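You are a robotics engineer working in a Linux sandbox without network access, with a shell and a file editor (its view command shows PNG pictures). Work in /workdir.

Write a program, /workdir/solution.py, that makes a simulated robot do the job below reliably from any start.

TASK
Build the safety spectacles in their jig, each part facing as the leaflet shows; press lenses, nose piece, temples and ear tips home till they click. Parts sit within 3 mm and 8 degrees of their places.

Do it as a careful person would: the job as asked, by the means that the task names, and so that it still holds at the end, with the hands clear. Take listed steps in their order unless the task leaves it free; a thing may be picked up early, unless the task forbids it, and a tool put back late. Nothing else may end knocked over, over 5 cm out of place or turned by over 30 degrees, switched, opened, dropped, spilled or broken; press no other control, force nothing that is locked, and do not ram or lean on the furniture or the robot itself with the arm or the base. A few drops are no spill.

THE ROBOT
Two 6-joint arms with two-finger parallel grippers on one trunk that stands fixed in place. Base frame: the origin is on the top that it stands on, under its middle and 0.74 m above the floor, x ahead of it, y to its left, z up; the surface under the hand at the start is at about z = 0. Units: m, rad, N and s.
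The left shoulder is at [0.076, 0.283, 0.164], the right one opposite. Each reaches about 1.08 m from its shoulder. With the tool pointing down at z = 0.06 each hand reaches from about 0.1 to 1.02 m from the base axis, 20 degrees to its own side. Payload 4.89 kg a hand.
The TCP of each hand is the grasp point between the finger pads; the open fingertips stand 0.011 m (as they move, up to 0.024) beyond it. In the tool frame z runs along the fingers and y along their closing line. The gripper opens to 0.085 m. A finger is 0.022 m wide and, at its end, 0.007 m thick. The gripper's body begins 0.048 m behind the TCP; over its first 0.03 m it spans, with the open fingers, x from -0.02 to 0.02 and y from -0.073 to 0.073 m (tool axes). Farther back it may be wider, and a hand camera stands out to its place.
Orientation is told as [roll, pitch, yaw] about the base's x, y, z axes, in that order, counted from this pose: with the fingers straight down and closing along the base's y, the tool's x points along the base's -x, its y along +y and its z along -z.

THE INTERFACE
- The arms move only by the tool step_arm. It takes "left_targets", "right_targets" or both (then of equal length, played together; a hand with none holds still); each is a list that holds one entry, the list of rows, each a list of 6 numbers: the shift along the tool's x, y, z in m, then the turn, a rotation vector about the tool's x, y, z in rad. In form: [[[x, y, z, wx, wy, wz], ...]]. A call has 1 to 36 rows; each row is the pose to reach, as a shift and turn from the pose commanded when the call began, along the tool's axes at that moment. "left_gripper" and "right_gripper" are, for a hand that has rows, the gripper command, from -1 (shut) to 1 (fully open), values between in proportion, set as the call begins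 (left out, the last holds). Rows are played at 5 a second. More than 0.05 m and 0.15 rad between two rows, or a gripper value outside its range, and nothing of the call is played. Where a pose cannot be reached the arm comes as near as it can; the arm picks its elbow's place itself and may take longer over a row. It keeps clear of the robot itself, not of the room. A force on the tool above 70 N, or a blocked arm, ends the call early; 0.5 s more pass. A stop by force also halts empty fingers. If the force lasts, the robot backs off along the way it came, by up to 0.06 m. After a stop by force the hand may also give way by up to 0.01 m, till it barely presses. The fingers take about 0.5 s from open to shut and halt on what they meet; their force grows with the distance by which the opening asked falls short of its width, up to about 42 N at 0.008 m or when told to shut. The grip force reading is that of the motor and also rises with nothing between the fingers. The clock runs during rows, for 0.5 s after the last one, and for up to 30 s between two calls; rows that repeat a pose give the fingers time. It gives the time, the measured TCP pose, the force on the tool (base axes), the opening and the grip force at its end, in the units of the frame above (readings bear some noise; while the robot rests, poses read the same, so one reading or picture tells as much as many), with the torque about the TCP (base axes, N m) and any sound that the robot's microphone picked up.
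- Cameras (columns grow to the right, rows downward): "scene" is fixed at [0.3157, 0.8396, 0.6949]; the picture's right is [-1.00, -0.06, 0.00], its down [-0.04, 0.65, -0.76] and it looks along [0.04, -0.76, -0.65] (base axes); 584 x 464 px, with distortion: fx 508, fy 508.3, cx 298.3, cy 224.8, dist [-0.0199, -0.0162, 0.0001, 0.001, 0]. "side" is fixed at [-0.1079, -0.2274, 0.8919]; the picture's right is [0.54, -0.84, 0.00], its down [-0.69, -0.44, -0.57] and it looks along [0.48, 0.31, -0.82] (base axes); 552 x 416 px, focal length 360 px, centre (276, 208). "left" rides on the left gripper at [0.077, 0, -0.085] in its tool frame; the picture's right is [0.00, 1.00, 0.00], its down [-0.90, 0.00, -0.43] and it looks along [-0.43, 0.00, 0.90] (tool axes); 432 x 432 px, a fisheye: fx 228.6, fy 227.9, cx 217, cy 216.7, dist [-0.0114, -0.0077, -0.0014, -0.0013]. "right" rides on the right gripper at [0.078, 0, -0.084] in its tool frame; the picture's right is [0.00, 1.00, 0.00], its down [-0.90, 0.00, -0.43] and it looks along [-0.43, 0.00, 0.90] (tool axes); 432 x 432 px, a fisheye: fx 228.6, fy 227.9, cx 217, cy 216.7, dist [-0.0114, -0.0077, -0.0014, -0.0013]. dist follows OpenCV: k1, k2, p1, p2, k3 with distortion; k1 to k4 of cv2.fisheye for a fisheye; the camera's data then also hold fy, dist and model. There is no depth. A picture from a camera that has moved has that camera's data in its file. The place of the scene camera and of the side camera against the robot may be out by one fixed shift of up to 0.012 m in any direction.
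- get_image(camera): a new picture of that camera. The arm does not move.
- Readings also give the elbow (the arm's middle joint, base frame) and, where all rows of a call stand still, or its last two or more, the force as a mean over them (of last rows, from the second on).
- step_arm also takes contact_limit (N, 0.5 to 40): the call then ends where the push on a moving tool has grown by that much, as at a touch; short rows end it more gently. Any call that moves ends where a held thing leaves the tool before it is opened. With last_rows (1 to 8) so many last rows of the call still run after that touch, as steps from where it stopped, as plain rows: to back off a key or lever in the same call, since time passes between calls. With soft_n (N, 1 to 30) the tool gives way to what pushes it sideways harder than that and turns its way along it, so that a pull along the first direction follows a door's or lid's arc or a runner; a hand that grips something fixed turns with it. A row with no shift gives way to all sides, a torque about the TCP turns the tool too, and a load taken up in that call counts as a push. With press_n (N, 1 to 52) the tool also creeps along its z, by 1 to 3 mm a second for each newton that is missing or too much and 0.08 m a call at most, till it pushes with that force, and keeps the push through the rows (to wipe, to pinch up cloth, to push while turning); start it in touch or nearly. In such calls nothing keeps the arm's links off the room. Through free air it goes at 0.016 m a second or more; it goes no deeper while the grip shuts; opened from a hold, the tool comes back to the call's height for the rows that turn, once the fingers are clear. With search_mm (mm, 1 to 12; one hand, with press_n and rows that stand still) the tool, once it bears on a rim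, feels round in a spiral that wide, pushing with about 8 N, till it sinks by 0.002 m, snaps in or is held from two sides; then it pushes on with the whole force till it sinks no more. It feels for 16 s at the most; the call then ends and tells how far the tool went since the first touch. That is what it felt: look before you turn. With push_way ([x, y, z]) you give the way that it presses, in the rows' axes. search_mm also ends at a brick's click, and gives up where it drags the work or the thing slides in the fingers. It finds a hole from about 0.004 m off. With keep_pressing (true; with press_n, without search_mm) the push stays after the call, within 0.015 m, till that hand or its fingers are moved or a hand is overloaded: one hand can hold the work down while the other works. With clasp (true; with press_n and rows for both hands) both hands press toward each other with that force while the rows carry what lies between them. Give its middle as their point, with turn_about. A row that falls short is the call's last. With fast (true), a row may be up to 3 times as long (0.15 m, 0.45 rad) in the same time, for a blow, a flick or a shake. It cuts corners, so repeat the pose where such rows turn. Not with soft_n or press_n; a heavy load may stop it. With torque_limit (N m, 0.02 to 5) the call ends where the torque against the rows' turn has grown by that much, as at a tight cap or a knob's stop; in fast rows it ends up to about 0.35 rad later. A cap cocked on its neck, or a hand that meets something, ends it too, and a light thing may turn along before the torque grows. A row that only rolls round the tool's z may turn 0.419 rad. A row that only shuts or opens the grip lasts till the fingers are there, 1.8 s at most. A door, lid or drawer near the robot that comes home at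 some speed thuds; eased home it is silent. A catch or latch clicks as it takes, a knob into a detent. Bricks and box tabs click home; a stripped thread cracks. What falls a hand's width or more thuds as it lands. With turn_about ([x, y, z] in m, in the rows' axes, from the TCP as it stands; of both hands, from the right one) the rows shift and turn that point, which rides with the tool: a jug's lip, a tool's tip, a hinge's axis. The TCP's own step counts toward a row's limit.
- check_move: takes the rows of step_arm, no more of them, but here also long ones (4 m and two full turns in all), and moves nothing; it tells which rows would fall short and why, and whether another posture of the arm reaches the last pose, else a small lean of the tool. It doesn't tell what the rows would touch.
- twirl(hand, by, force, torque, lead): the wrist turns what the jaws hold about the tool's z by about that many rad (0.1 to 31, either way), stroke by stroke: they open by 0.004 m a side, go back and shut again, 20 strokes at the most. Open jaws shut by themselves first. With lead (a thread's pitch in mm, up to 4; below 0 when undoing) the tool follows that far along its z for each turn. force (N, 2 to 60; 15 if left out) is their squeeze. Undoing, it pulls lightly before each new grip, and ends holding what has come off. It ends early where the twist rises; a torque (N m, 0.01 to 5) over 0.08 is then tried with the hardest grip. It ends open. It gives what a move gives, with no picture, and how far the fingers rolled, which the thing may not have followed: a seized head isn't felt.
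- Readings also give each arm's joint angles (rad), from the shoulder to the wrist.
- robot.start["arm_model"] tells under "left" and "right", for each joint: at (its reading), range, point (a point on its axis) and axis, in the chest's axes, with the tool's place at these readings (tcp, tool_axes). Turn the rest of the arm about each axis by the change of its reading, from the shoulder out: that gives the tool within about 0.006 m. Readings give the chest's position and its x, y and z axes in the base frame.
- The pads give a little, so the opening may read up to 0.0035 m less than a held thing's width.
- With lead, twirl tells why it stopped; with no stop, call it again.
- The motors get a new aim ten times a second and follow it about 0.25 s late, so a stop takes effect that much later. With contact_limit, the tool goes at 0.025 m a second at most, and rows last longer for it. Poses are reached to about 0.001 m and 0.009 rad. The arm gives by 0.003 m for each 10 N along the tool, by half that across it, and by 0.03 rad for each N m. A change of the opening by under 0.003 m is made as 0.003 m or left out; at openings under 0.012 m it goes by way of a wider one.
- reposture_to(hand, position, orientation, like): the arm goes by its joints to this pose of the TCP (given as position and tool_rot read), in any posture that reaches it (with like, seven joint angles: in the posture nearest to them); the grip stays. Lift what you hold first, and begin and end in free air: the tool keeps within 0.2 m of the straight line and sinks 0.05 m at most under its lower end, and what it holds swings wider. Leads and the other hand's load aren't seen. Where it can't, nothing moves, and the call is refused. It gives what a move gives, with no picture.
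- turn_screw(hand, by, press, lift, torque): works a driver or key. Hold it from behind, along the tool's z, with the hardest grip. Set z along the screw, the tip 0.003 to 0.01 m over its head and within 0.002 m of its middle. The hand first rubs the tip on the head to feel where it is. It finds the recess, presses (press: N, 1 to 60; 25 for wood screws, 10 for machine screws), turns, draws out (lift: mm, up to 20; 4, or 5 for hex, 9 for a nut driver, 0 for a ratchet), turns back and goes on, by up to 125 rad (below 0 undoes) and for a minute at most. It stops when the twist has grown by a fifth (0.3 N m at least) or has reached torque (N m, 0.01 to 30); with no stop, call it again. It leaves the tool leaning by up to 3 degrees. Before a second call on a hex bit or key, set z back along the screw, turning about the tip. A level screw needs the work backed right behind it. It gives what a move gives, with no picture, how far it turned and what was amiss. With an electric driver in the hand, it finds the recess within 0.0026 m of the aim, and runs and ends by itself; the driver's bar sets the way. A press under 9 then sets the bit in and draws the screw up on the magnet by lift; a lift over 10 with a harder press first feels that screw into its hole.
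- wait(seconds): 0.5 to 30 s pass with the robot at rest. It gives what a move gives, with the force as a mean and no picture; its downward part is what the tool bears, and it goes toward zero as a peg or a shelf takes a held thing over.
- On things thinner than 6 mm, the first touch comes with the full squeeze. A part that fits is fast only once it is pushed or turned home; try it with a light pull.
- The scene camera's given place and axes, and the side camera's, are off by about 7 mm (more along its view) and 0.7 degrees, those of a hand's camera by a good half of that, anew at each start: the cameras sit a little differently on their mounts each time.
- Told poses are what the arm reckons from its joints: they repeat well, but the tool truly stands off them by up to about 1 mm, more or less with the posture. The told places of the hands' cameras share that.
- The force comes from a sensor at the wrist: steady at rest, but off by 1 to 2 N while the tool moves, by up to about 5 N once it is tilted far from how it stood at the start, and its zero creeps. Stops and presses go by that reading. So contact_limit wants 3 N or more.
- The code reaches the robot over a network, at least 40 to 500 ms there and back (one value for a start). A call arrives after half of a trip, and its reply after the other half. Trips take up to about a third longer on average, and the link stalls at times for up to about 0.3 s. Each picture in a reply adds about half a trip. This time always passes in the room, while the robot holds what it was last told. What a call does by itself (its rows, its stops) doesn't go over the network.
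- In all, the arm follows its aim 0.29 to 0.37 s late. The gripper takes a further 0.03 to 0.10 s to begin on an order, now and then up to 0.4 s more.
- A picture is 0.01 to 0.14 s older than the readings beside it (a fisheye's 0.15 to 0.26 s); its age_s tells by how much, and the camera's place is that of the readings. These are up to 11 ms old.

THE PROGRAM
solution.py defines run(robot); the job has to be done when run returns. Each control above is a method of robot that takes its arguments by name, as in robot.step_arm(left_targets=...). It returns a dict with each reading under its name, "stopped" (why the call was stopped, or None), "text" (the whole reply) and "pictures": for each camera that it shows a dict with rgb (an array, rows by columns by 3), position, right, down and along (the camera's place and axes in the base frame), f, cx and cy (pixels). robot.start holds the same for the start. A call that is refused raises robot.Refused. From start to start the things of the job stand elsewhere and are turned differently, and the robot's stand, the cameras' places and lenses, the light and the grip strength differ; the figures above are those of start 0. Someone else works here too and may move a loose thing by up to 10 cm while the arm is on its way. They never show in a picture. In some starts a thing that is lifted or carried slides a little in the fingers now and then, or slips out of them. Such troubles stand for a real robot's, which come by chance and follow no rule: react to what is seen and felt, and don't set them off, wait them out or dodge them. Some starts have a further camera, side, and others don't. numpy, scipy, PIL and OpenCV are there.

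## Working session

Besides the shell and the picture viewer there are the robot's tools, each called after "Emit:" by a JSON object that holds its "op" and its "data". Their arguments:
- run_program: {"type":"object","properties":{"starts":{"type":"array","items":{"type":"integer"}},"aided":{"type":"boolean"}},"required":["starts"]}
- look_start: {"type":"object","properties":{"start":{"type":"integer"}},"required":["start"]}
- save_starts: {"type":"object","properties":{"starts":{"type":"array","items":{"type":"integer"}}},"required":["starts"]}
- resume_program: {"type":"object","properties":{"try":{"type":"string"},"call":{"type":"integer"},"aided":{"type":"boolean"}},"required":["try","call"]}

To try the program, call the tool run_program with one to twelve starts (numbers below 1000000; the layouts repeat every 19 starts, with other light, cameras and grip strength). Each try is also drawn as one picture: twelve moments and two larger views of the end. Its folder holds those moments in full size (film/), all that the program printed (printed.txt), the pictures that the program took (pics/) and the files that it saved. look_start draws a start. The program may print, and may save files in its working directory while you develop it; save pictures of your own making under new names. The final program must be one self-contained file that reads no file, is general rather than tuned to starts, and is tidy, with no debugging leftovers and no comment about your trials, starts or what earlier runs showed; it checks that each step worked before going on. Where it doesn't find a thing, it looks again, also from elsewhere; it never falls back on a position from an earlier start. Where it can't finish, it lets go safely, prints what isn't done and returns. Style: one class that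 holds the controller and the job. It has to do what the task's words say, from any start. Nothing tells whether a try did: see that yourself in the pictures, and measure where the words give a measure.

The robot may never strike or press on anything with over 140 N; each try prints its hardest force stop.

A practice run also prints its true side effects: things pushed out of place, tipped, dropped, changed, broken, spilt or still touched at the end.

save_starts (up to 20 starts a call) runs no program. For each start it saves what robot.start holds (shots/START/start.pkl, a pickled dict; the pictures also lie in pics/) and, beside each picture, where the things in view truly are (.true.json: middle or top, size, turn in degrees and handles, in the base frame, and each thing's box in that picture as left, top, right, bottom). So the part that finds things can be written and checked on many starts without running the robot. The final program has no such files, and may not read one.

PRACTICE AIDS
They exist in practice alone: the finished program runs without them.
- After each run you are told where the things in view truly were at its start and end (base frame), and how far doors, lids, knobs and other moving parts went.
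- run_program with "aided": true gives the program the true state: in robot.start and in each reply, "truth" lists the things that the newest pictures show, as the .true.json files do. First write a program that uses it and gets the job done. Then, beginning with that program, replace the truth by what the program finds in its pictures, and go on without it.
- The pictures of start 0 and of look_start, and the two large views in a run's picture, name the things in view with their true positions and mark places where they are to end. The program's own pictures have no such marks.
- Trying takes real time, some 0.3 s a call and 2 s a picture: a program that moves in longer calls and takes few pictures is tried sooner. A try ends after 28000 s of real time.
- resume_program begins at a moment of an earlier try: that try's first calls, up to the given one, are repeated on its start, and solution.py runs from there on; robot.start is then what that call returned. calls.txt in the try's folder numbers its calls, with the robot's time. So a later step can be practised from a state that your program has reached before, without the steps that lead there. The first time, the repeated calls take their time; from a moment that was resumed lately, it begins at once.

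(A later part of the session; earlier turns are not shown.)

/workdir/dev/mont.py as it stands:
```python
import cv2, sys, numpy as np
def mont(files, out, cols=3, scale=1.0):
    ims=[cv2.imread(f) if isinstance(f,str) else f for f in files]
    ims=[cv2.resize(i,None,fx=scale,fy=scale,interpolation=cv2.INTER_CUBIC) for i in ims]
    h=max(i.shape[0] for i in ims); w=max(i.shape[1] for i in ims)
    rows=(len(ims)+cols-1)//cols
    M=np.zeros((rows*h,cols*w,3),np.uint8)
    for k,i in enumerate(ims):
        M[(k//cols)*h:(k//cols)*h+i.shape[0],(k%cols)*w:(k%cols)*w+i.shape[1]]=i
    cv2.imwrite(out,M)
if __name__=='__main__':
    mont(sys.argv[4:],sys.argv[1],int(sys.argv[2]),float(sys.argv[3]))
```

```bash
cd /workdir && cat src/30_vision.py
```

```text
# ---------------------------------------------------------------- pictures

def ramp(value, zero, one):
    return np.clip((value - zero) / (one - zero), 0, 1).astype(np.float32)


def colour_maps(rgb):
    """How well each pixel fits each colour of the job, with the green mat as the reference."""
    red, green, blue = np.log(cv2.GaussianBlur(rgb, (0, 0), 0.5) + 4).transpose(2, 0, 1)
    mat = (green - red > 0.4) & (green - blue > 0.05) & (green > 3.5)
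    level = np.median(green)
    if mat.sum() > 2000:
        level = np.median(green[mat])
        red = red - np.clip(np.median((red - green)[mat]) + 0.68, -0.08, 0.08)
        blue = blue - np.clip(np.median((blue - green)[mat]) + 0.18, -0.08, 0.08)
    redder, greener = red - green - 0.45 * (green - blue), green - (red + blue) / 2
    maps = {"blue": ramp(blue - np.maximum(red, green), 0.12, 0.32),
            "orange": ramp(red - green, 0.15, 0.38) * ramp(redder, -0.15, 0.0),
            "amber": ramp(green - blue, 0.4, 0.8) * ramp(red - green, -0.15, 0.0) * ramp(redder, 0.1, -0.05),
            "solid": np.maximum(ramp(greener, 0.33, 0.2), ramp(red - green, -0.4, -0.25)),
            "cool": cv2.medianBlur(cv2.GaussianBlur(1.3 * blue - 0.3 * red - green, (0, 0), 0.6), 3),
            "green": cv2.GaussianBlur(greener, (0, 0), 0.6), "light": green - level}
    maps["deep amber"] = maps["amber"] * ramp(green - blue, 0.6, 1.6)
    maps["striped"] = np.minimum(maps["blue"] + maps["orange"], 1)
    # In shadow a thin blue rod is only a dark line, and in glare it is pale.
    line = cv2.morphologyEx(maps["light"], cv2.MORPH_BLACKHAT, np.ones((7, 7), np.uint8))
    pale = ramp(maps["cool"], 0.04, 0.2)
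    maps["faint"] = np.maximum(maps["striped"], 0.55 * np.maximum(ramp(line, 0.25, 0.6), pale))
    return {name: image.astype(np.float16) for name, image in maps.items()}


def pixels(view, points):
    """Where points, given in a hand camera's own axes, show in its fisheye picture."""
    radius = np.hypot(points[..., 0], points[..., 1]) + 1e-12
    angle = np.arctan2(radius, points[..., 2])
    a2, k = np.minimum(angle * angle, 1.7), view.dist
    bent = angle * (1 + a2 * (k[0] + a2 * (k[1] + a2 * (k[2] + a2 * k[3]))))
    return points[..., :2] * (bent / radius)[..., None] * view.focal + view.centre


def sample(image, uv):
    """The image's values at the pixels uv; zero outside it."""
    flat = uv.reshape(-1, 2).astype(np.float32)
    grid = np.concatenate([flat, np.zeros((256 - len(flat) % 256, 2), np.float32)])
    values = cv2.remap(np.asarray(image, np.float32), grid.reshape(-1, 256, 2), None, cv2.INTER_LINEAR)
    return values.reshape(len(grid), -1)[:len(flat)].reshape(uv.shape[:-1] + image.shape[2:])


def outline(view, shape, T, spacing=2.0):
    """Points on the outline of a shape whose pose in the camera's axes is T.

    Gives for each point the two corners it lies between, its share of the way, and the outward
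    direction in the picture.
    """
    corners = apply(T, np.concatenate(shape))
    sight = corners.mean(0) / norm(corners.mean(0))
    right = np.cross([0.0, 1.0, 0.0], sight)
    right /= norm(right)
    depth = np.maximum(corners @ sight, 0.35 * norm(corners, axis=1))
    fine = 2.0
    flat = corners @ np.array([right, np.cross(sight, right)]).T / depth[:, None]
    flat = ((flat - flat.min(0)) * view.focal[0] * fine + 8).astype(np.float32)
    filled = np.zeros(flat.max(0).astype(int)[::-1] + 9, np.uint8)
    first, second, count = [], [], 0
    for piece in shape:
        hull = cv2.convexHull(flat[count:count + len(piece)], returnPoints=False)[:, 0] + count
        cv2.fillConvexPoly(filled, (flat[hull] * 16).astype(np.int32), 1, shift=4)
        first.append(hull)
        second.append(np.roll(hull, -1))
        count += len(piece)
    first, second = np.concatenate(first), np.concatenate(second)
    sides = flat[second] - flat[first]
    lengths = norm(sides, axis=1) + 1e-9
    ends = np.cumsum(lengths)
    at = np.arange(0.5 * spacing * fine, ends[-1] - 1e-3, spacing * fine)
    side = np.searchsorted(ends, at)
    share = (1 - (ends[side] - at) / lengths[side])[:, None]
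    first, second = first[side], second[side]
    outward = sides[side][:, ::-1] * [1, -1] / lengths[side, None]
    beyond = np.rint(flat[first] + share * sides[side] + 1.5 * fine * outward).astype(int)
    free = filled[beyond[:, 1], beyond[:, 0]] == 0
    first, second, share = first[free], second[free], share[free]
    way = corners[second] - corners[first]
    points = corners[first] + share * way
    tangent = pixels(view, points + 1e-3 * way) - pixels(view, points)
    return first, second, share, tangent[:, ::-1] * [1, -1] / (norm(tangent, axis=1)[:, None] + 1e-15)


def find_edges(view, likeness, uv, outward, reach):
    """How far along outward from uv a coloured area ends, in pixels, and how clearly (0 to 1)."""
    steps = np.arange(-reach - 3, reach + 3.01, 0.5)
    line = uv[:, None] + steps[None, :, None] * outward[:, None]
    total = np.cumsum(sample(likeness, line), axis=1)
    middle = np.arange(6, len(steps) - 6)
    drop = (total[:, middle - 1] - total[:, middle - 6] - total[:, middle + 5] + total[:, middle]) / 5
    best = np.argmax(drop * (1 - 0.4 * (steps[middle] / reach) ** 2), axis=1)
    offset, clear = steps[middle][best], drop[np.arange(len(uv)), best]
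    near = np.arange(-2.25, 2.3, 0.5)
    for _ in range(2):
        line = uv[:, None] + (offset[:, None] + near)[..., None] * outward[:, None]
        colour = sample(view.rgb, line)
        inner, outer = colour[:, :2].mean(1), colour[:, -2:].mean(1)
        contrast = ((inner - outer) ** 2).sum(1)
        cover = ((colour - outer[:, None]) * (inner - outer)[:, None]).sum(2) / (contrast[:, None] + 1e-6)
        offset = offset + np.clip(0.5 * cover[:, 1:-1].sum(1) - 2.0, -1, 1) * contrast / (contrast + 60)
    seen = sample(view.open, line).min(1) > 0.99
    return offset, np.clip(2.5 * clear - 0.4, 0, 1) * contrast / (contrast + 100) * seen, seen


def hidden(eye, points, boxes):
    """Which of the points have one of the boxes between them and the eye."""
    behind = np.zeros(len(points), bool)
    if not boxes or not len(points):
        return behind
    poses, half, extent = packed(boxes)
    low, high = np.minimum(points.min(0), eye), np.maximum(points.max(0), eye)
    near = ((poses[:, :3, 3] + extent > low) & (poses[:, :3, 3] - extent < high)).all(1)
    way = (points - eye).T.astype(np.float32)
    short = 1 - 0.002 / norm(way, axis=0)
    for T, size in zip(poses[near], half[near]):
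        start, pace = (eye - T[:3, 3]) @ T[:3, :3], 1 / (T[:3, :3].T.astype(np.float32) @ way + 1e-9)
        middle, span = -start.astype(np.float32)[:, None] * pace, size.astype(np.float32)[:, None] * np.abs(pace)
        enter, leave = (middle - span).max(0), (middle + span).min(0)
        behind |= (enter < leave) & (leave > 0) & (enter < short)
    return behind


def freedom(T, spread, about=None):
    """The ways in which the pose T may be off, a column each.

    The spread is three mm and three degrees, along and round the axes of the pose about.
    """
    about = pose(T[:3, 3]) if about is None else about
    axes = about[:3, :3]
    ways = np.block([[axes, np.cross(axes.T, T[:3, 3] - about[:3, 3]).T], [np.zeros((3, 3)), axes]])
    return ways * np.concatenate([np.array(spread[:3]) * MM, np.radians(spread[3:])])


def edge_terms(view, camera, shape, colour, T, boxes, reach):
    """For each visible point of an outline: how it moves with the thing and with the camera,
    how far off the edge in the picture is, and how clear that edge is."""
    local = inverse(camera) @ T
    facing = local[:3, 2] @ local[:3, 3] / norm(local[:3, 3])
    if colour == "amber" and abs(facing) > 0.75:
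        # Seen at a glancing angle, the wall of a lens is pale: only its nearer face shows.
        shape, colour = [np.split(shape[0], 2)[int(facing < 0)] * (0.983, 0.976, 1)], "deep amber"
    corners = np.concatenate(shape)
    first, second, share, outward = outline(view, shape, local)
    points = apply(local, corners[first] + share * (corners[second] - corners[first]))
    uv, placed = pixels(view, points), apply(camera, points)
    offset, weight, seen = find_edges(view, view.maps["faint" if colour == "striped" else colour], uv, outward, reach)
    seen &= ~hidden(camera[:3, 3], placed, boxes)
    slope = np.column_stack([((pixels(view, points + step) - uv) * outward).sum(1) / 1e-5
                             for step in 1e-5 * np.eye(3)])
    outer = slope @ camera[:3, :3].T
    return np.column_stack([outer, np.cross(placed - T[:3, 3], outer), -slope, -np.cross(points, slope),
                            offset, weight])[seen]


def fit(shape, colour, T, views, ways, boxes=(), reaches=(6, 4, 2, 2), mount_spread=0.0):
    """Moves a shape in the given ways till its outline lies on the colour's edges in all views.

    With mount_spread, the camera's seat on the hand is found as well. The support is the share of
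    the visible outline that has an edge under it, and count the number of its points.
    """
    start, moved = T, np.zeros(12)
    ways = np.block([[ways, np.zeros((6, 6))], [np.zeros((6, 6)), np.eye(6) * mount_spread]])
    for reach in reaches:
        mount = twist((ways @ moved)[6:])
        terms = np.concatenate([edge_terms(view, view.camera @ mount, shape, colour, T, boxes, reach)
                                for view in views])
        slopes, offset, clear = terms[:, :12] @ ways, terms[:, 12], terms[:, 13]
        step = np.zeros(12)
        for scale in (0.6, 0.4, 0.25, 0.25, 0.25):
            weight = clear / (1 + ((slopes @ step - offset) / (scale * reach)) ** 2)
            normal = slopes.T @ (slopes * weight[:, None]) + np.eye(12)
            step = np.linalg.solve(normal, slopes.T @ (weight * offset) - moved)
        moved = moved + step
        T = nudge(start, (ways @ moved)[:6])
    support = (np.minimum(2 * clear, 1) * ramp(np.abs(slopes @ step - offset), 1.5, 0.5)).sum()
    return SimpleNamespace(pose=T, mount=twist((ways @ moved)[6:]), count=len(terms),
                           support=support / max(len(terms), 12))


def project(view, points):
    return pixels(view, apply(inverse(view.camera), points))


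def sight_lines(view, uv):
    """The directions, in the camera's own axes, in which the pixels uv look."""
    flat = (uv - view.centre) / view.focal
    bent = norm(flat, axis=-1, keepdims=True) + 1e-12
    angle, k = bent, view.dist
    for _ in range(3):
        angle = bent / (1 + sum(k[n] * angle ** (2 * n + 2) for n in range(4)))
    return np.concatenate([flat / bent * np.sin(angle), np.cos(angle)], axis=-1)


def silhouette(view, shape, T):
    """The pixels that a shape covers."""
    image = np.zeros(view.open.shape, np.uint8)
    local = inverse(view.camera) @ T
    for piece in shape:
        points = apply(local, piece)
        if np.ptp(piece, axis=0).max() > 0.08:
            points = np.linspace(points[:, None], points[None], 9).reshape(-1, 3)
            points = points[points[:, 2] > 0.3 * norm(points, axis=1)]
            if len(points) < 3:
                continue
        cv2.fillConvexPoly(image, cv2.convexHull(np.rint(pixels(view, points) * 16).astype(np.int32)), 1, shift=4)
    return image


def lattice(low, high, step):
    axes = (np.arange(a, b + 1e-9, step).astype(np.float32) for a, b in zip(low, high))
    return np.stack(np.meshgrid(*axes, indexing="ij", copy=False), -1)


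def votes(views, colour, points, boxes=(), radius=0.0005):
    """The mean fit of a colour within a radius of points, over the views that show them, and their number."""
    total = 0
    for view in views:
        width = 1 + int(np.ceil(2 * radius * view.focal[0] / view.camera[2, 3]))
        image = cv2.dilate(view.maps[colour] * view.open, np.ones((width, width), np.uint8))
        vote = sample(np.dstack([image * view.open, view.open]), project(view, points))
        total = total + (vote * ~hidden(view.camera[:3, 3], points, boxes)[:, None] if boxes else vote)
    return total[..., 0] / (total[..., 1] + 1e-6), total[..., 1]


def match_flat(views, colour, height, patches, yaws, taken=()):
    """The best place on the table for a pattern of (x0, x1, y0, y1 in mm, weight) patches."""
    step = 0.003
    points = lattice((*TABLE[0], height), (*TABLE[1], height), step)[:, :, 0]
    share, count = votes(views, colour, points, radius=0)
    field = ((2 * share - 1) * np.minimum(count, 1)).astype(np.float32)
    for T, half in taken:
        field[(np.abs(apply(inverse(T), points))[..., :2] < half[:2] + 0.004).all(-1)] = -0.3
    size = np.ceil(max(np.hypot(*np.abs(patch[:4]).reshape(2, 2).max(1)) for patch in patches) * MM / step) * step
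    around = lattice((-size, -size, 0), (size, size, 0), step)[:, :, 0]
    best = (-np.inf, None)
    for yaw in yaws:
        x, y = np.moveaxis(apply(turn("z", -yaw), around)[..., :2] / MM, -1, 0)
        pattern = np.zeros(x.shape, np.float32)
        for x0, x1, y0, y1, weight in patches:
            pattern[(x0 <= x) & (x <= x1) & (y0 <= y) & (y <= y1)] = weight
        score = cv2.filter2D(field, -1, pattern / np.abs(pattern).sum(), borderType=cv2.BORDER_CONSTANT)
        if score.max() > best[0]:
            best = score.max(), pose(points.reshape(-1, 3)[score.argmax()] * [1, 1, 0]) @ turn("z", yaw)
    return best


def make_view(picture, balls):
    """A picture with its camera's data; balls fill the robot as it stood."""
    left, _, right = np.linalg.svd(np.array([picture[axis] for axis in ("right", "down", "along")], float).T)
    return SimpleNamespace(
        rgb=picture["rgb"], maps=colour_maps(np.asarray(picture["rgb"], np.float32)), balls=balls,
        told=pose(picture["position"], left @ right),
        focal=np.array([picture["f"], picture["fy"]]), centre=np.array([picture["cx"], picture["cy"]]),
        dist=np.array(picture["dist"]))


def seat_view(view, mount):
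    """Gives a view its true place and marks the pixels that the robot leaves open."""
    view.camera = view.told @ mount
    mask = np.zeros(view.rgb.shape[:2], np.uint8)
    cv2.circle(mask, tuple(np.rint(view.centre).astype(int)), int(1.02 * view.focal[0]), 1, -1)
    centres = apply(inverse(view.camera), view.balls[:, :3])
    distance, radius = norm(centres, axis=1), view.balls[:, 3]
    shown = (distance > radius + 0.02) & (centres[:, 2] > 0.2 * distance)
    sizes = 1.1 * view.focal[0] * np.arcsin(radius[shown] / distance[shown]) + 1.5
    for (u, v), size in zip(16 * pixels(view, centres[shown]), 16 * sizes):
        cv2.circle(mask, (int(u), int(v)), int(size), 0, -1, shift=4)
    view.open = mask.astype(np.float32)
    return view


def in_jig(T):
    """The frame's pose T, laid level at the jig's height."""
    return shift(T[0, 3], T[1, 3], JIG_HEIGHT) @ turn("z", heading(T))


def find_frame(views):
    """The frame's pose: of the places that look like it, that whose outline fits the most views."""
    rims = [(-80, 80, -30, 30, -0.3), (-71, 71, -21, 21, 1), (-55, -11, -14, 14, -0.5), (11, 55, -14, 14, -0.5),
            (-7, 7, -21, 1, -0.5), (-72, -62, -21, 0, -0.5), (62, 72, -21, 0, -0.5)]
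    taken, fits = [], []
    for _ in range(3):
        rough = in_jig(match_flat(views, "blue", 0.03, rims, range(-180, 180, 6), taken)[1])
        taken += solids(rough, BULK["frame"][:1])
        fits += [fit(SHAPES["frame"], "blue", T, views, freedom(T, (20, 20, 10, 0, 0, 5)), (), (8, 5, 3))
                 for T in (rough, rough @ turn("z", 180))]
    return in_jig(max(fits, key=lambda found: found.support * found.count).pose)


def find_leaflet(views):
    edge = [(-240, 240, -18, 30, -1), (-210, 210, 0, 30, 1)]
    return match_flat(views, "solid", 0.0, edge, range(-130, -49, 3))[1] @ turn("x", -27)


def find_plate(views, taken):
    """A score and a pose for a plate with mat all round it; glare may widen it a little."""
    plate = [(-104, 104, -89, 89, -1.5), (-91, 91, -76, 76, 0), (-85, 85, -70, 70, 1)]
    return match_flat(views, "solid", 0.011, plate, range(0, 180, 4), taken)


def cover(view, things, margin):
    """The pixels that things cover, and those up to margin pixels from them."""
    image = np.zeros(view.open.shape, np.uint8)
    for thing in things:
        image |= silhouette(view, SHAPES[thing.kind], thing.pose)
    return grown(image, margin)


def grown(image, margin):
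    return cv2.dilate(image, np.ones((2 * margin + 1,) * 2, np.uint8))


def shade_view(view, plates):
    """Adds the colour of the smoked shields: cooler than whatever surface lies behind them, and not bright."""
    cool, green, light = (view.maps[name].astype(np.float32) for name in ("cool", "green", "light"))
    behind = np.zeros(cool.shape, np.uint8)
    for plate in sorted(plates, key=lambda plate: -norm((plate.pose - view.camera)[:3, 3])):
        for piece, surface in zip(SHAPES[plate.kind], SURFACES[plate.kind]):
            behind[silhouette(view, [piece], plate.pose) > 0] = surface
    excess = np.ones_like(cool)
    for surface, (usual, slope) in enumerate(COOLNESS):
        over, own = cool - usual - slope * light, (behind == surface).astype(np.uint8)
        if (own * view.open).sum() > 1500:
            over -= np.clip(np.median(over[own * view.open > 0]), -0.03, 0.03)
        possible = grown(own, 2) | (green > 0.15) * (surface == 0)
        excess = np.where(possible, np.minimum(excess, over), excess)
    smoke = (ramp(excess - 0.3 * np.maximum(green - 0.25, 0), 0.025, 0.06) * ramp(light - excess, 0.45, 0.25)
             * ramp(grown(cool, 2), 0.5, 0.3))
    closed = cv2.morphologyEx(smoke, cv2.MORPH_CLOSE, cv2.getStructuringElement(cv2.MORPH_ELLIPSE, (21, 21)))
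    view.maps["smoke"] = np.where((light > 0.3) & (green < 0.15) & (behind == 0), closed, smoke)


def without(view, colour, explained, blanked):
    """A copy of a view in which explained things have lost a colour and blanked ones don't count."""
    copy = SimpleNamespace(**vars(view))
    copy.maps = view.maps | {colour: view.maps[colour] * (1 - cover(view, explained, 2))}
    copy.open = view.open * (1 - cover(view, blanked, 3))
    return copy


def within(points, boxes, margin):
    inside = np.zeros(len(points), bool)
    for T, half in boxes:
        inside |= (np.abs(apply(inverse(T), points)) < half + margin).all(1)
    return inside


def lumps(views, colour, low, high, step, boxes):
    """The groups of points in space that have a colour in the views and lie outside the boxes."""
    grid = lattice(low, np.add(high, step), step)
    points = grid.reshape(-1, 3)
    rough = votes(views, colour, grid[::3, ::3, ::3] + step, radius=2 * step)[0] > 0.3
    likely = np.flatnonzero(rough[np.ix_(*(np.arange(size) // 3 for size in grid.shape[:3]))])
    likely = likely[votes(views, colour, points[likely])[0] > 0.3]
    likely = likely[~within(points[likely], boxes, 0.002)]
    share, count = votes(views, colour, points[likely], boxes)
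    filled = np.zeros(len(points), bool)
    filled[likely] = share * count > np.maximum(0.65 * count, min(1.4, 0.65 * len(views)))
    labels = ndimage.label(filled.reshape(grid.shape[:3]), np.ones((3, 3, 3)))[0].ravel()[filled]
    points, sizes = points[filled].astype(float), np.bincount(labels, minlength=1)[1:]
    return [points[labels == label] for label in np.argsort(-sizes)[:80] + 1 if sizes[label - 1] * step ** 3 > 1.5e-7]


def patch(view, colour, lump, step, boxes):
    """The pixels of a colour that belong to a lump, and those near it in which it could be seen."""
    uv = np.rint(project(view, lump)).astype(int)
    uv = uv[((uv >= 0) & (uv < view.open.shape[::-1])).all(1)]
    near = np.zeros(view.open.shape, np.uint8)
    near[uv[:, 1], uv[:, 0]] = 1
    distance = norm(lump.mean(0) - view.camera[:3, 3])
    away = cv2.distanceTransform(1 - near, cv2.DIST_L2, 3) * distance / view.focal[0]
    shown = (away < 0.03) & (view.open > 0)
    lines = sight_lines(view, np.argwhere(shown)[:, ::-1]) @ view.camera[:3, :3].T
    stop = np.minimum(distance, (view.camera[2, 3] - np.percentile(lump[:, 2], 30)) / np.maximum(-lines[:, 2], 0.05))
    shown[shown] = ~hidden(view.camera[:3, 3], view.camera[:3, 3] + lines * stop[:, None], boxes)
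    return np.float32(view.maps[colour]) * (away < 1.6 * step) * shown, shown


def grazing_planes(view, area, shown):
    """Planes through the camera that touch a patch of pixels from all sides, as (normal, offset)."""
    labels = ndimage.label(area > 0.5)[0]
    sizes = np.bincount(labels[labels > 0], minlength=1)
    uv = np.argwhere((sizes > 0.15 * sizes.max())[labels])[:, ::-1]
    if len(uv) < 8:
        return np.zeros((0, 4))
    lines = sight_lines(view, uv) @ view.camera[:3, :3].T
    sight, *across = np.linalg.svd(lines.mean(0)[None])[2]
    sight = sight * np.sign(sight @ lines[0])
    angle = np.arange(20) * np.pi / 10
    sides = np.column_stack([np.cos(angle), np.sin(angle)]) @ across
    extent = lines @ sides.T / (lines @ sight)[:, None]
    normals = sides - (extent.max(0) + 0.3 / view.focal[0])[:, None] * sight
    u, v = uv[extent.argmax(0)].T
    normals = normals[cv2.erode(shown.astype(np.uint8), np.ones((5, 5), np.uint8))[v, u] > 0]
    return np.column_stack([normals, normals @ view.camera[:3, 3]])


def wedge_in(corners, planes, turns):
    """For each rotation, the place at which the corners touch the planes best, and the misfit."""
    normals = planes[:, :3]
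    wanted = planes[:, 3] - np.concatenate([(normals @ some @ corners.T).max(2)
                                            for some in np.array_split(turns, len(turns) // 500 + 1)])
    solve = np.linalg.pinv(normals).T
    places = wanted @ solve
    for _ in range(3):
        places += np.clip(wanted - places @ normals.T, -0.0015, 0.0015) @ solve
    return places, np.log1p(((wanted - places @ normals.T) / 0.0015) ** 2).mean(1)


def likely_poses(kind, planes):
    """Distinct poses in which a part fits between grazing planes: resting ones, then any."""
    corners = np.concatenate(SHAPES[kind])
    corners = corners[ConvexHull(corners).vertices]
    random = np.random.default_rng(0)
    resting = np.array([(turn("z", yaw) @ rest)[:3, :3] for rest in RESTS[kind] for yaw in range(0, 360, 5)])
    free = Rotation.random(3000, random_state=random).as_matrix()
    for spread in (0.1, 0.04):
        best = free[np.argsort(wedge_in(corners, planes, free)[1])[:150]]
        free = Rotation.from_rotvec(random.normal(0, spread, (1500, 3))).as_matrix() @ np.repeat(best, 10, 0)
    found = []
    for turns in (resting, free):
        places, misfit = wedge_in(corners, planes, turns)
        for _ in range(5):
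            best = misfit.argmin()
            found.append(pose(places[best], turns[best]))
            misfit[np.einsum("nij,ij->n", turns, turns[best]) > 2.75] = np.inf
    return found


def overlap(shape, T, views, patches):
    """The share that a shape's pixels and a lump's pixels have in common."""
    both = either = 1e-6
    for view, (area, shown) in zip(views, patches):
        covered = area[(silhouette(view, shape, T) > 0) & shown]
        scale = norm(T[:3, 3] - view.camera[:3, 3])
        both += scale * covered.sum()
        either += scale * (len(covered) + area.sum() - covered.sum())
    return both / either


def rest_angle(kind, T):
    """Degrees from the nearest of a part's resting poses, and that pose's index."""
    angles = np.degrees(np.arccos(np.clip([rest[2, :3] @ T[2, :3] for rest in RESTS[kind]], -1, 1)))
    return angles.min(), angles.argmin()


def centre(kind, T):
    corners = np.concatenate(SHAPES[kind])
    return apply(T, (corners.min(0) + corners.max(0)) / 2)


def distinct(kind, found):
    """Scored poses of a part, best first, without those that lie on a better one."""
    found = sorted(found, key=lambda one: -one[0])
    return [(score, T) for rank, (score, T) in enumerate(found)
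            if all(norm(centre(kind, T) - centre(kind, better)) > 0.012 for _, better in found[:rank])]


def through_lump(lump, views, boxes):
    """Poses of a temple that runs through a lump, which may be no more than a stretch of it."""
    axis = np.linalg.svd(lump - lump.mean(0), full_matrices=False)[2][0]
    points = lump.mean(0) + np.arange(-115, 116)[:, None] * MM * axis
    share, count = votes(views, "faint", points, boxes, 0.0015)
    first = np.convolve((2 * share - 1) * np.minimum(count, 1), np.ones(116), "valid").argmax()
    across = np.cross(axis, (0.0, 1e-3, 1.0))
    across /= norm(across)
    return [pose(points[first + end], np.column_stack([across, np.cross(way, across), way])) @ turn("z", roll)
            @ shift(y=-0.0015) for end, way in ((0, axis), (115, -axis)) for roll in (90, -90, 0, 180)]


def recognise(kind, lump, step, views, boxes, stands):
    """The pose of a part that explains a lump best, with a score from 0 to 1.

    Stands are poses in which a fixture could be holding it, each with a bonus to its score.
    """
    shape, colour = SHAPES[kind], COLOURS[kind]
    rods = through_lump(lump, views, boxes) if kind == "temple" and norm(np.ptp(lump, axis=0)) > 0.025 else []
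    lump = np.concatenate([lump] + [apply(T, np.arange(116)[:, None] * MM * (0, 0, 1)) for T in rods[:1]])
    patches = [patch(view, colour, lump, step, boxes) for view in views]
    planes = np.concatenate([grazing_planes(view, *one) for view, one in zip(views, patches)])
    if len(planes) < 16 or np.linalg.svd(planes[:, :3])[1][-1] < 0.3:
        return 0.0, None
    areas = np.array([area.sum() for area, _ in patches])
    best = [views[index] for index in np.argsort(-areas)[:8] if areas[index] > 8]

    def merit(T):
        sunk = ramp(-apply(T, np.concatenate(shape))[:, 2].min(), 0.003, 0.01)
        angle, rest = rest_angle(kind, T)
        return overlap(shape, T, views, patches) + (0.04 if rest else 0.08) * ramp(angle, 20, 5) - 0.3 * sunk

    guesses = [(T, (2, 2, 0.5, 0.5, 0.5, 1), bonus) for T, bonus in stands
               if norm(centre(kind, T) - lump.mean(0)) < 0.03]
    guesses += [(T, (3, 3, 3, 6, 6, 6), 0.0) for T in sorted(likely_poses(kind, planes) + rods, key=merit)[-4:]]
    results = []
    for T, spread, bonus in guesses:
        found = fit(shape, colour, T, best, freedom(T, spread, pose(centre(kind, T))), boxes, (4, 3, 2))
        results.append((0.6 * merit(found.pose) + 0.4 * found.support + bonus, found.pose))
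    return max(results, key=lambda result: result[0])


def stripe(views, T, boxes):
    """How much brighter a temple at T is where its stripe belongs than on the other half of that face."""
    total, count = 0.0, 3.0
    for view in views:
        facing = (view.camera - T)[:3, 3] @ T[:3, 0] / norm((view.camera - T)[:3, 3])
        points = apply(T, MM * np.array([(2.2 * np.sign(facing), y, z) for y in (2.5, -2.5) for z in range(10, 37, 2)]))
        uv = project(view, points)
        seen = (sample(view.open, uv) * ~hidden(view.camera[:3, 3], points, boxes)).reshape(2, -1).min(0) * facing ** 2
        total += seen @ np.subtract(*sample(view.maps["light"], uv).reshape(2, -1))
        count += seen.sum()
    return total / count


def by_stripe(views, T, boxes):
    """Of the four poses in which a temple looks much as at T, that which its outline and stripe bear out."""
    middle = shift(0, 0.0012, 0.0575) @ turn("x", -1.3)
    alike = [T] + [T @ middle @ turn(axis, 180) @ inverse(middle) for axis in "xyz"]
    fits = [fit(SHAPES["temple"], "striped", other, views, freedom(other, (1, 1, 1, 1, 1, 1), other @ middle), boxes,
                (3, 2)) for other in alike]
    merits = [2 * found.support + np.clip(stripe(views, found.pose, boxes), -0.4, 0.4) for found in fits]
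    best = np.argmax(np.add(merits, (0.2, 0, 0, 0)))
    return fits[best].pose if best else T


def laid_flat(T):
    """The pose of a lying temple, rolled onto its nearer face: pictures tell little of its roll."""
    roll = np.degrees(np.arctan(T[2, 1] / (T[2, 0] + 1e-9)))
    return T @ shift(y=0.0015) @ turn("z", roll) @ shift(y=-0.0015) if tilt(T) > 40 > abs(roll) else T


def find_sleeve(views, T, boxes):
    """A score and a pose for a shield on the temple at T, from the stretch in which the temple's blue is hidden."""
    heights = np.arange(0, 116) * MM
    axis = np.column_stack([0 * heights, np.interp(heights, (0.03, 0.088), (-0.001, 0.0025)), heights])
    share, count = votes(views, "blue", apply(T, axis), boxes)
    covered = np.where(count > 0.5, 1 - 2 * share, 0)
    scores = [covered[low + 2:low + 18].mean() - covered[low + 26:low + 36].mean() - 0.004 * low for low in range(80)]
    return max(scores) / 2, T @ shift(z=heights[np.argmax(scores)])


def creaminess(views, T):
    """How bright and warm the top of a plate at T is, against the mat."""
    points = apply(T, lattice((-0.07, -0.06, 0.012), (0.07, 0.06, 0.012), 0.01).reshape(-1, 3))
    return np.median(np.concatenate([
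        sample(view.maps["light"] - 3 * view.maps["cool"], uv)[sample(view.open, uv) > 0.9]
        for view in views for uv in [project(view, points)]]))


def find_clutter(views):
    """Boxes round whatever is left standing on the mat in the views."""
    grid = lattice((*TABLE[0], 0.008), (*TABLE[1], 0.2), 0.012)
    share, count = votes(views, "solid", grid, radius=0)
    filled = np.cumprod((share > 0.8) & (count > 1.5), axis=2).sum(2)
    boxes = []
    for i, j in itertools.product(range(0, filled.shape[0], 3), range(0, filled.shape[1], 3)):
        tile = filled[i:i + 3, j:j + 3]
        if (tile > 0).sum() > 1:
            cells = grid[i:i + 3, j:j + 3, 0][tile > 0]
            low, high = cells.min(0) - 0.008, cells.max(0) + (0.008, 0.008, 0.012 * tile.max())
            boxes.append((pose((low + high) / 2), (high - low) / 2))
    return boxes
```

```bash
cd /workdir && python - <<'E'
import cv2,numpy as np,glob
fs=sorted(glob.glob('runs/045_start1006/pics/*_right.png'))[1:5]+sorted(glob.glob('runs/045_start1006/pics/*_left.png'))[1:5]
ims=[cv2.imread(f) for f in fs]
cv2.imwrite('v/a.png',np.vstack([np.hstack(ims[:4]),np.hstack(ims[4:])]))
print(fs)
E
cat dev/r.sh; cat dev/build.sh; ls dev
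```

```text
['runs/045_start1006/pics/006_right.png', 'runs/045_start1006/pics/009_right.png', 'runs/045_start1006/pics/014_right.png', 'runs/045_start1006/pics/017_right.png', 'runs/045_start1006/pics/024_left.png', 'runs/045_start1006/pics/028_left.png', 'runs/045_start1006/pics/033_left.png', 'runs/045_start1006/pics/036_left.png']
#!/bin/bash
# r.sh: runs python from stdin with lib loaded
cd /workdir/dev; export OMP_NUM_THREADS=1 OPENBLAS_NUM_THREADS=1
(echo "from lib import *"; cat) > /workdir/dev/_tmp_$$.py; python /workdir/dev/_tmp_$$.py "$@"; rm -f /workdir/dev/_tmp_$$.py
#!/bin/bash
cd /workdir
if [ "$1" = final ]; then
python - <<'P'
import glob,re
s=''.join(open(f).read() for f in sorted(glob.glob('src/*.py')))
s=s.replace('''    def note(self, *what, **more):
        pass

''','')
out=[];depth=0
for line in s.split('\n'):
    if depth or line.strip().startswith('self.note('):
        depth+=line.count('(')-line.count(')'); continue
    out.append(line)
s='\n'.join(out); assert 'note' not in s
open('solution.py','w').write(s)
P
else cat src/*.py dev/wrap.py > solution.py; fi
python -c "import ast;ast.parse(open('solution.py').read())"; wc -l solution.py
40_v1.py
40_v2.py
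40_v3a.py
base.py
base2.py
bound.pkl
build.sh
cam.py
crop.py
d1.py
d2.py
d3.py
d4.py
d5.py
d6.py
d7.py
d8.py
d_s0_left.npy
d_s0_right.npy
dbg.py
e1.py
e10.py
e11.py
e12.py
e2.py
e3.py
e4.py
e5.py
e6.py
e7.py
e8.py
e9.py
ed.py
ex.py
exa.py
fm.py
g1.py
g2.py
g3.py
h1.py
hv.py
hx.py
lib.py
m1.py
m10.py
m11.py
m2.py
m3.py
m4.py
m5.py
m6.py
m7.py
m8.py
m9.py
med.py
mk.sh
mon.sh
mont.py
mounts.pkl
mounts2.pkl
nq.sh
nt.sh
onholder.pkl
onholder.py
p1.py
p2.py
p3.py
pl.py
plates.py
px.pkl
px.py
px2.pkl
px2.py
px3.py
r.sh
resume.py
rt.py
sc.py
sg.py
show.py
sl.py
smoke.py
solution_045.py
sv.py
sva.py
t1.py
t2.py
t3.py
th.py
tp.py
tq.py
truth.py
wrap.py
x_head.py
xdrag.py
xreseat.py
xwatch.py
zv.py
```

View /workdir/v/a.png

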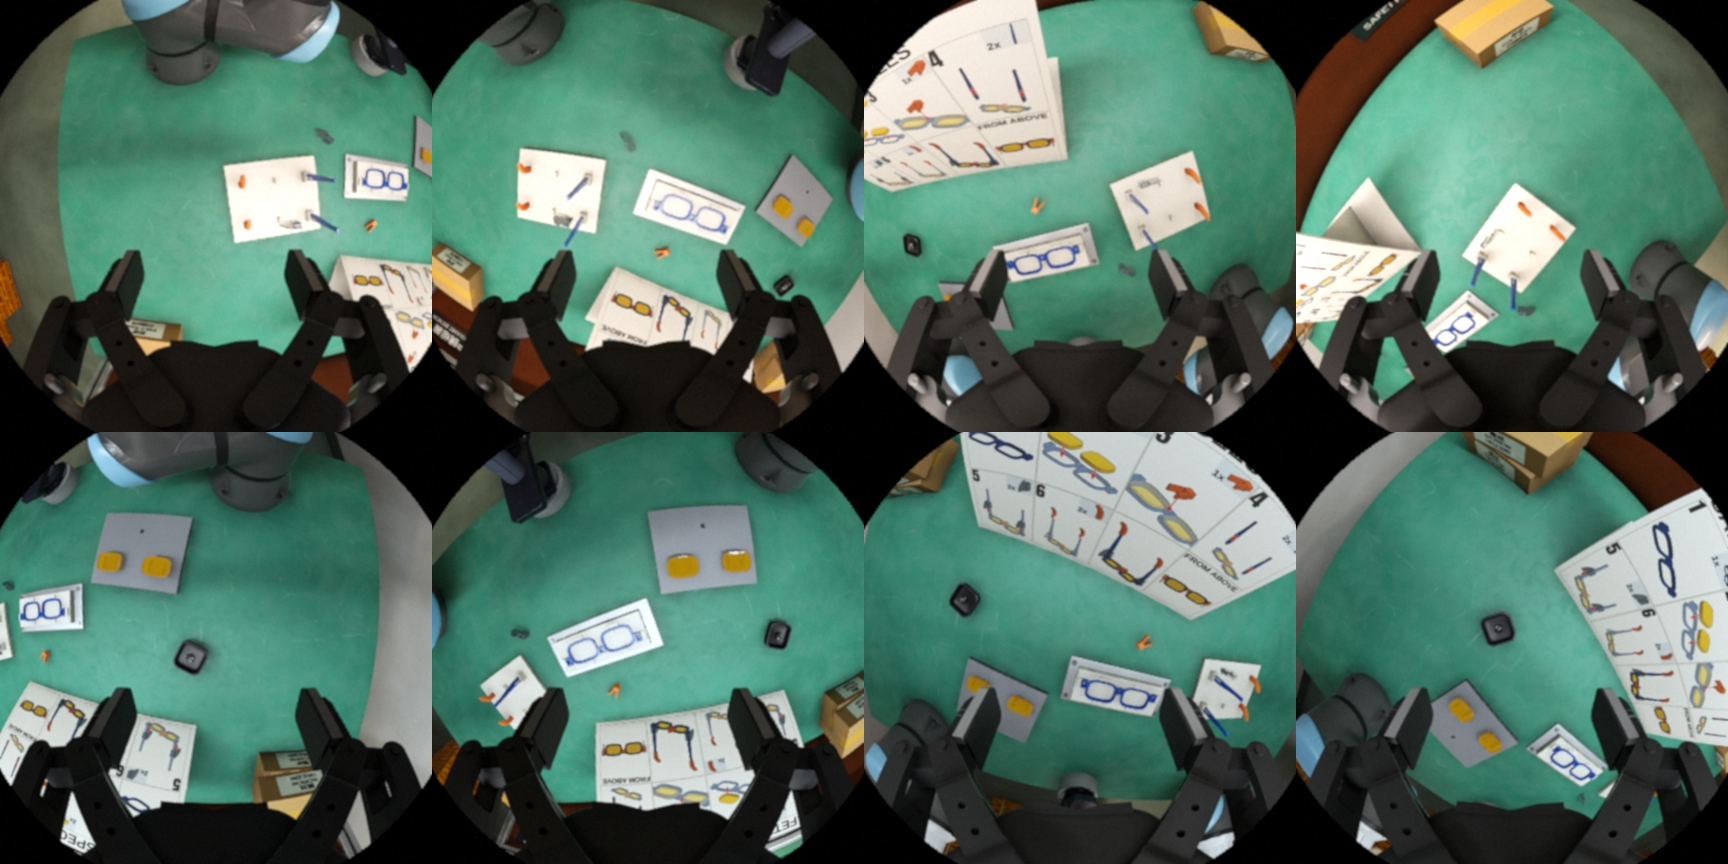

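```bash
cd /workdir && cat dev/lib.py; cat dev/wrap.py; cat runs/045_start1006/pics/009_right.json
```

```text
import glob as _g
for _f in sorted(_g.glob('/workdir/src/*.py')): exec(compile(open(_f).read(),_f,'exec'))
from show import load
from mont import mont
from cam import View
def mkview(pic):
    R=np.array([pic['right'],pic['down'],pic['along']],float).T; u,_,vt=np.linalg.svd(R)
    op=np.zeros(pic['rgb'].shape[:2],np.float32); cv2.circle(op,(int(pic['cx']),int(pic['cy'])),int(pic['f']*1.02),1,-1)
    return SimpleNamespace(rgb=pic['rgb'].astype(np.float32),told=pose(pic['position'],u@vt),focal=np.array([pic['f'],pic['fy']]),centre=np.array([pic['cx'],pic['cy']]),dist=np.array(pic['dist']),open=op)
def draw(view,shape,T,sc=4,pad=15,col=(0,255,255)):
    i,j,s,n=outline(view,shape,T); C=np.concatenate(shape); uv=pixels(view,apply(T,C[i]+s*(C[j]-C[i])))
    lo=np.clip(uv.min(0)-pad,0,9999).astype(int); hi=(uv.max(0)+pad).astype(int)
    im=cv2.resize(np.clip(view.rgb[lo[1]:hi[1],lo[0]:hi[0],::-1],0,255).astype(np.uint8),None,fx=sc,fy=sc,interpolation=cv2.INTER_CUBIC)
    for p in uv: cv2.circle(im,tuple(np.rint((p-lo+0.5)*sc-0.5).astype(int)),1,col,-1)
    return im
def shapefit(views,likes,build,x0,sig,reaches=(8,5,3,2,2,2)):
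    """build(x)-> shape, list of camera-from-object poses"""
    x0=np.array(x0,float); x=x0.copy(); sig=np.array(sig,float)
    for reach in reaches:
        shape,Ts=build(x); C=np.concatenate(shape); obs=[]
        for v,l,T in zip(views,likes,Ts):
            i,j,s,n=outline(v,shape,T); uv=pixels(v,apply(T,C[i]+s*(C[j]-C[i]))); o,w,_=find_edges(v,l,uv,n,reach)
            obs.append((i,j,s,n,uv+o[:,None]*n,w))
        def res(x):
            shape,Ts=build(x); C=np.concatenate(shape)
            return np.concatenate([((pixels(v,apply(T,C[i]+s*(C[j]-C[i])))-t)*n).sum(1) for v,T,(i,j,s,n,t,w) in zip(views,Ts,obs)])
        W=np.concatenate([o[5] for o in obs]); r=res(x)
        J=np.array([(res(x+e)-r)/0.01 for e in np.diag(sig*0.01)]).T; dz=np.zeros(len(x))
        for _ in range(5):
            w=W/(1+((r+J@dz)/(0.25*reach))**2)
            H=J.T@(J*w[:,None])+np.eye(len(x)); dz=-np.linalg.solve(H,J.T@(w*r)+(x-x0)/sig)
        x=x+dz*sig
    r=res(x); print('median px',np.median(np.abs(r[W>0.3])),'n',(W>0.3).sum(),'of',len(W))
    return x,np.sqrt(np.diag(np.linalg.inv(H)))*sig
import pickle,time,sys,re
ARM=eval(re.search(r'^ARM= (.*)$',open('/workdir/dev/base2.py').read(),re.M).group(1))
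ARMS={h:arm_build(ARM[h],np.array([0,0,.164])) for h in HANDS}
TRUNKB=link_balls([(np.array([0,0,0.]),np.array([0,0,.04]),.05),(np.array([-.07,0,.085]),np.array([.045,0,.085]),.033),(np.array([0,0,.1]),np.array([-.13,0,.7]),.022)])
def oldview(l):
    b=[TRUNKB]
    for h in HANDS:
        b+=[link_balls(posture(ARMS[h],l['tool'][h]).links),carry(l['tool'][h],hand_balls(l['read'][h+'_width']))]
    v=make_view(l['pic'],np.concatenate(b)); v.hand=l['cam']; v.name=l['name']; return v
def alltruth(L):
    T={}
    for l in L:
        for t in l['truth'] or []: T[(t['name'],tuple(t.get('centre',())))]=t
    return [T[k] for k in sorted(T)]
def overlay(v,extra=None):
    im=v.rgb[:,:,::-1].copy(); im[v.open<0.5]=im[v.open<0.5]*0.6+[100,0,100]; return np.clip(im,0,255).astype(np.uint8)
def P3(T): return np.round(T[:3,3]*1000,1).tolist(),round(heading(T),1),round(tilt(T),1)
def rlog(run):
    import glob
    L=pickle.load(open((glob.glob('/workdir/runs/%s/log.pkl'%run) or glob.glob('/workdir/runs/%s*/log.pkl'%run))[0],'rb')); last={}
    for e in L:
        if 'left_position' in e['read']: last=e['read']
        else: e['read']=dict(last,**e['read'])
    return L
_GR={}
def builder(e):
    """an offline builder in the state of a logged picture"""
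    start=dict(e['read']); start['arm_model']=ARM; start['chest position']=[0.0001,0,.164]
    b=SpectacleBuilder(SimpleNamespace(start=start))
    b.things=[SimpleNamespace(**t) for t in e['things']]; b.mounts=dict(e['mounts']); b.clutter=e['clutter']
    b.frame=([t for t in b.things if t.kind=='frame']+[None])[0]
    b.jig=([t for t in b.things if t.kind=='jig']+[None])[0]; b.robot.check_move=lambda **k:{'text':''}
    if e.get('held') and 'index' in e['held']: b.held=SimpleNamespace(**e['held'],part=b.things[e['held']['index']])
    for h in HANDS: b.openings[h]=min(start[h+'_width'],WIDEST)
    return b
def logview(e,b=None):
    b0=builder_light(e); p=dict(e['pic']); p['rgb']=cv2.imdecode(p['rgb'],1)
    v=make_view(p,b0); v.hand=e['kw']['camera']; v.n=e['n']
    if b: b.settle([v])
    else: seat_view(v,e['mounts'][v.hand])
    return v
def toolof(read,h): return pose(read[h+'_position'],Rotation.from_euler('xyz',read[h+'_tool_rot']).as_matrix())@DOWN
def builder_light(e):
    b=[TRUNK_BALLS]
    for h in HANDS:
        T=toolof(e['read'],h); hb=carry(T,hand_balls(e['read'][h+'_width'])); b+=[link_balls(posture(ARMS[h],T).links),hb[hb[:,3]>.005] if e.get('held') and e['held']['hand']==h else hb]
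    return np.concatenate(b)
NM={'safety lens':'lens','safety frame temple':'temple','safety frame front':'frame','temple holder':'holder'}
def truepose(t):
    k=NM.get(t['name'],t['name']); T=turn('z',t['yaw'])
    if k=='nose piece' and t['tilt']==15: T=T@turn('x',15)
    T[:3,3]=np.array(t['centre'])-centre(k,T)+([0,0,.003] if k=='temple' else 0); return T
_rlog=rlog
def rlog(run):
    L=_rlog(run); return [dict(n=0,call='',kw={},read=L[0]['read']) for _ in range(L[0]['n']-1)]+L
exec(open('/workdir/dev/dbg.py').read())


# ======== development wrapper: logging only
import pickle, time, traceback
_NM={'safety lens':'lens','safety frame temple':'temple','safety frame front':'frame','temple holder':'holder'}
_F=open('notes.txt','w')
def _say(*a): print(*a,file=_F,flush=True)
class _Spy:
    rel=None; seen={}
    def __init__(s,robot): s.r=robot; s.start=robot.start; s.log=[]; s.truth=[]; s.n=0; s.b=None; s.Refused=robot.Refused; s.t=0; s.events=[]
    def __getattr__(s,name):
        def call(**kw):
            was=kw
            if name=='step_arm': kw=_meddle(s,kw)
            r=getattr(s.r,name)(**kw)
            if kw is not was: r=dict(r,stopped='the held thing left the tool')
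            s.n+=1; s.t=r.get('time',s.t)
            e=dict(n=s.n,call=name,kw=kw,read={k:v for k,v in r.items() if k not in('pictures','arm_model')})
            if name=='get_image':
                p=dict(r['pictures'][kw['camera']]); p['rgb']=cv2.imencode('.jpg',p['rgb'],[cv2.IMWRITE_JPEG_QUALITY,98,cv2.IMWRITE_JPEG_SAMPLING_FACTOR,cv2.IMWRITE_JPEG_SAMPLING_FACTOR_444])[1]; e['pic']=p; s.truth=r.get('truth') or []
                b=s.b; e['things']=[dict(vars(t)) for t in b.things]; e['mounts']=dict(b.mounts); e['clutter']=b.clutter; e['where']=[f.name for f in traceback.extract_stack()][-6:-1]
                e['held']=b.held and dict(kind=b.held.part.kind,tool=b.held.tool,hand=b.held.hand,width=b.held.width,index=[t is b.held.part for t in b.things].index(True))
            elif name=='check_move':
                if 'every row' not in r['text']: _say('   ?',s.n,r['text'][:170])
            else:
                ex=[l[:140] for l in r['text'].split('\n') if not l.startswith(('head pan','left_','right_','chest','time','left joints','right joints')) and 'changed by as much' not in l and l!='heard: snap' and 'stops so far' not in l]
                if ex: _say('   !',s.n,ex)
                s.watch(r)
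            s.log.append(e); return r
        return call
    def watch(s,r):
        b=s.b; tr=[x for x in r.get('truth') or [] if 'centre' in x]; mine=None
        if b.held:
            h=b.held.hand; T=pose(r[h+'_position'],Rotation.from_euler('xyz',r[h+'_tool_rot']).as_matrix())@DOWN
            P=T@inverse(b.held.tool); m=centre(b.held.part.kind,P)
            c=[x for x in tr if _NM.get(x['name'],x['name'])==b.held.part.kind]
            if c:
                mine=min(c,key=lambda x:norm(x['centre']-m)); rel=apply(inverse(T),mine['centre'])*1000
                if s.rel is not None and norm(rel-s.rel)>2: _say('   SLID',s.n,b.held.part.kind,np.round(rel-s.rel,1).tolist(),'y%d t%d'%((heading(P)-mine['yaw']+180)%360-180,tilt(P)-mine['tilt']),'w %.1f'%(r[h+'_width']*1000)); s.rel=rel; s.events.append('slid%d'%s.n)
                if s.rel is None: s.rel=rel
        else: s.rel=None
        now={}
        for x in tr: now.setdefault(x['name'],[]).append(x['centre'])
            old=s.seen.get(k)
            if old and len(old)==len(v) and not(b.held and _NM.get(k,k)==b.held.part.kind):
                for c in v:
                    d=min(norm(np.subtract(c,o)) for o in old)
                    if d>0.0035: _say('   MOVED',s.n,k,'by %d to'%(d*1000),np.round(np.array(c)*1000).astype(int).tolist()); s.events.append('moved%d'%s.n)
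        s.seen=now
_DROPS=[]
def _meddle(spy,kw):
    b=spy.b
    if not(b and b.held and b.held.part.kind in _DROPS and {'line_up','travel'}<={f.name for f in traceback.extract_stack()}): return kw
    _DROPS.remove(b.held.part.kind); h=b.held.hand; rows=kw[h+'_targets'][0]; n=1+int(len(rows)*np.random.default_rng(int(spy.t*100)).random())
    spy.r.step_arm(**{h+'_targets':[rows[:n]]}); spy.r.step_arm(**{h+'_targets':[[[0.]*6]*3],h+'_gripper':2*(b.held.width+.012)/WIDEST-1}); spy.n+=2
    spy.log+=[dict(spy.log[-1],n=spy.n-k) for k in (1,0)]; _say('   DROP TEST',spy.n)
    return {h+'_targets':[[[0.]*6]*3],h+'_gripper':-1}
def _err(spy,t):
    c=[x for x in spy.truth if _NM.get(x['name'],x['name'])==t.kind]
    if not c or t.kind not in HOLDS: return ''
    m=centre(t.kind,t.pose)-t.pose[:3,2]*(.003 if t.kind=='temple' else 0); x=min(c,key=lambda x:norm(x['centre']-m))
    return 'err %s y%d t%d'%(np.round((m-x['centre'])*1000,1).tolist(),round((heading(t.pose)-x['yaw']+180)%360-180),round(tilt(t.pose)-x['tilt']))
def _note(self,tag,a=None,part=None,**more):
    spy=self.robot; o=' '.join('%s %.1f'%(k,v if k=='push' else v*1000) for k,v in more.items())
    if tag=='plan': o='%s %s lean %d/%d w %.1f open %.0f cost %.1f score %.2f %s %s'%(part.kind,a.hand,180-tilt(part.pose@a.tool),180-tilt(a.end@a.tool),a.width*1000,a.opening*1000,a.cost,part.score,'' if a.building else 'VIA TABLE',_err(spy,part))
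    elif tag=='trouble': o='#### '+str(a)
    elif a is not None: o='sup %.2f n %d moved %s %s'%(a.support,a.count,np.round(between(part.pose,a.pose)*1000,1).tolist(),_err(spy,SimpleNamespace(kind=part.kind,pose=a.pose)))
    _say(' ' if tag!='plan' else '',spy.n,tag,o,'snap' if tag=='press' and self.snapped else '')
SpectacleBuilder.note=_note
_stock=SpectacleBuilder.gather
def _take(self,*a):
    _stock(self,*a); spy=self.robot; keep=spy.truth; spy.truth=[x for e in [e for e in spy.log if 'pic' in e][-8:] for x in e['read'].get('truth') or []][::-1]
    _say(spy.n,'stock',' | '.join('%s %.2f %s'%(t.kind[:4],t.score,_err(spy,t)[4:] or np.round(t.pose[:2,3]*1000).tolist()) for t in self.things if t.seat is None and t.kind in HOLDS),'clutter',len(self.clutter)); spy.truth=keep
SpectacleBuilder.gather=_take
PATIENCE=5
def run(robot):
    spy=_Spy(robot); t0=time.time(); c0=time.process_time()
    try:
        spy.b=SpectacleBuilder(spy); spy.b.build()
    except Exception: print(traceback.format_exc()[-700:])
    pickle.dump(spy.log,open('log.pkl','wb'))
    print('END built %d calls %d sim %d real %d cpu %d'%(sum(t.seat is not None for t in spy.b.things),spy.n,spy.t,time.time()-t0,time.process_time()-c0),' '.join(spy.events[:6]))
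{"position": [0.2056, -0.1245, 0.3902], "right": [-0.3438, 0.9391, -0.0002], "down": [0.8789, 0.3218, 0.3521], "along": [0.3307, 0.1208, -0.936], "f": 228.6, "cx": 217.0, "cy": 216.7, "fy": 227.9, "dist": [-0.0114, -0.0077, -0.0014, -0.0013], "model": "fisheye", "age_s": 0.169}
```

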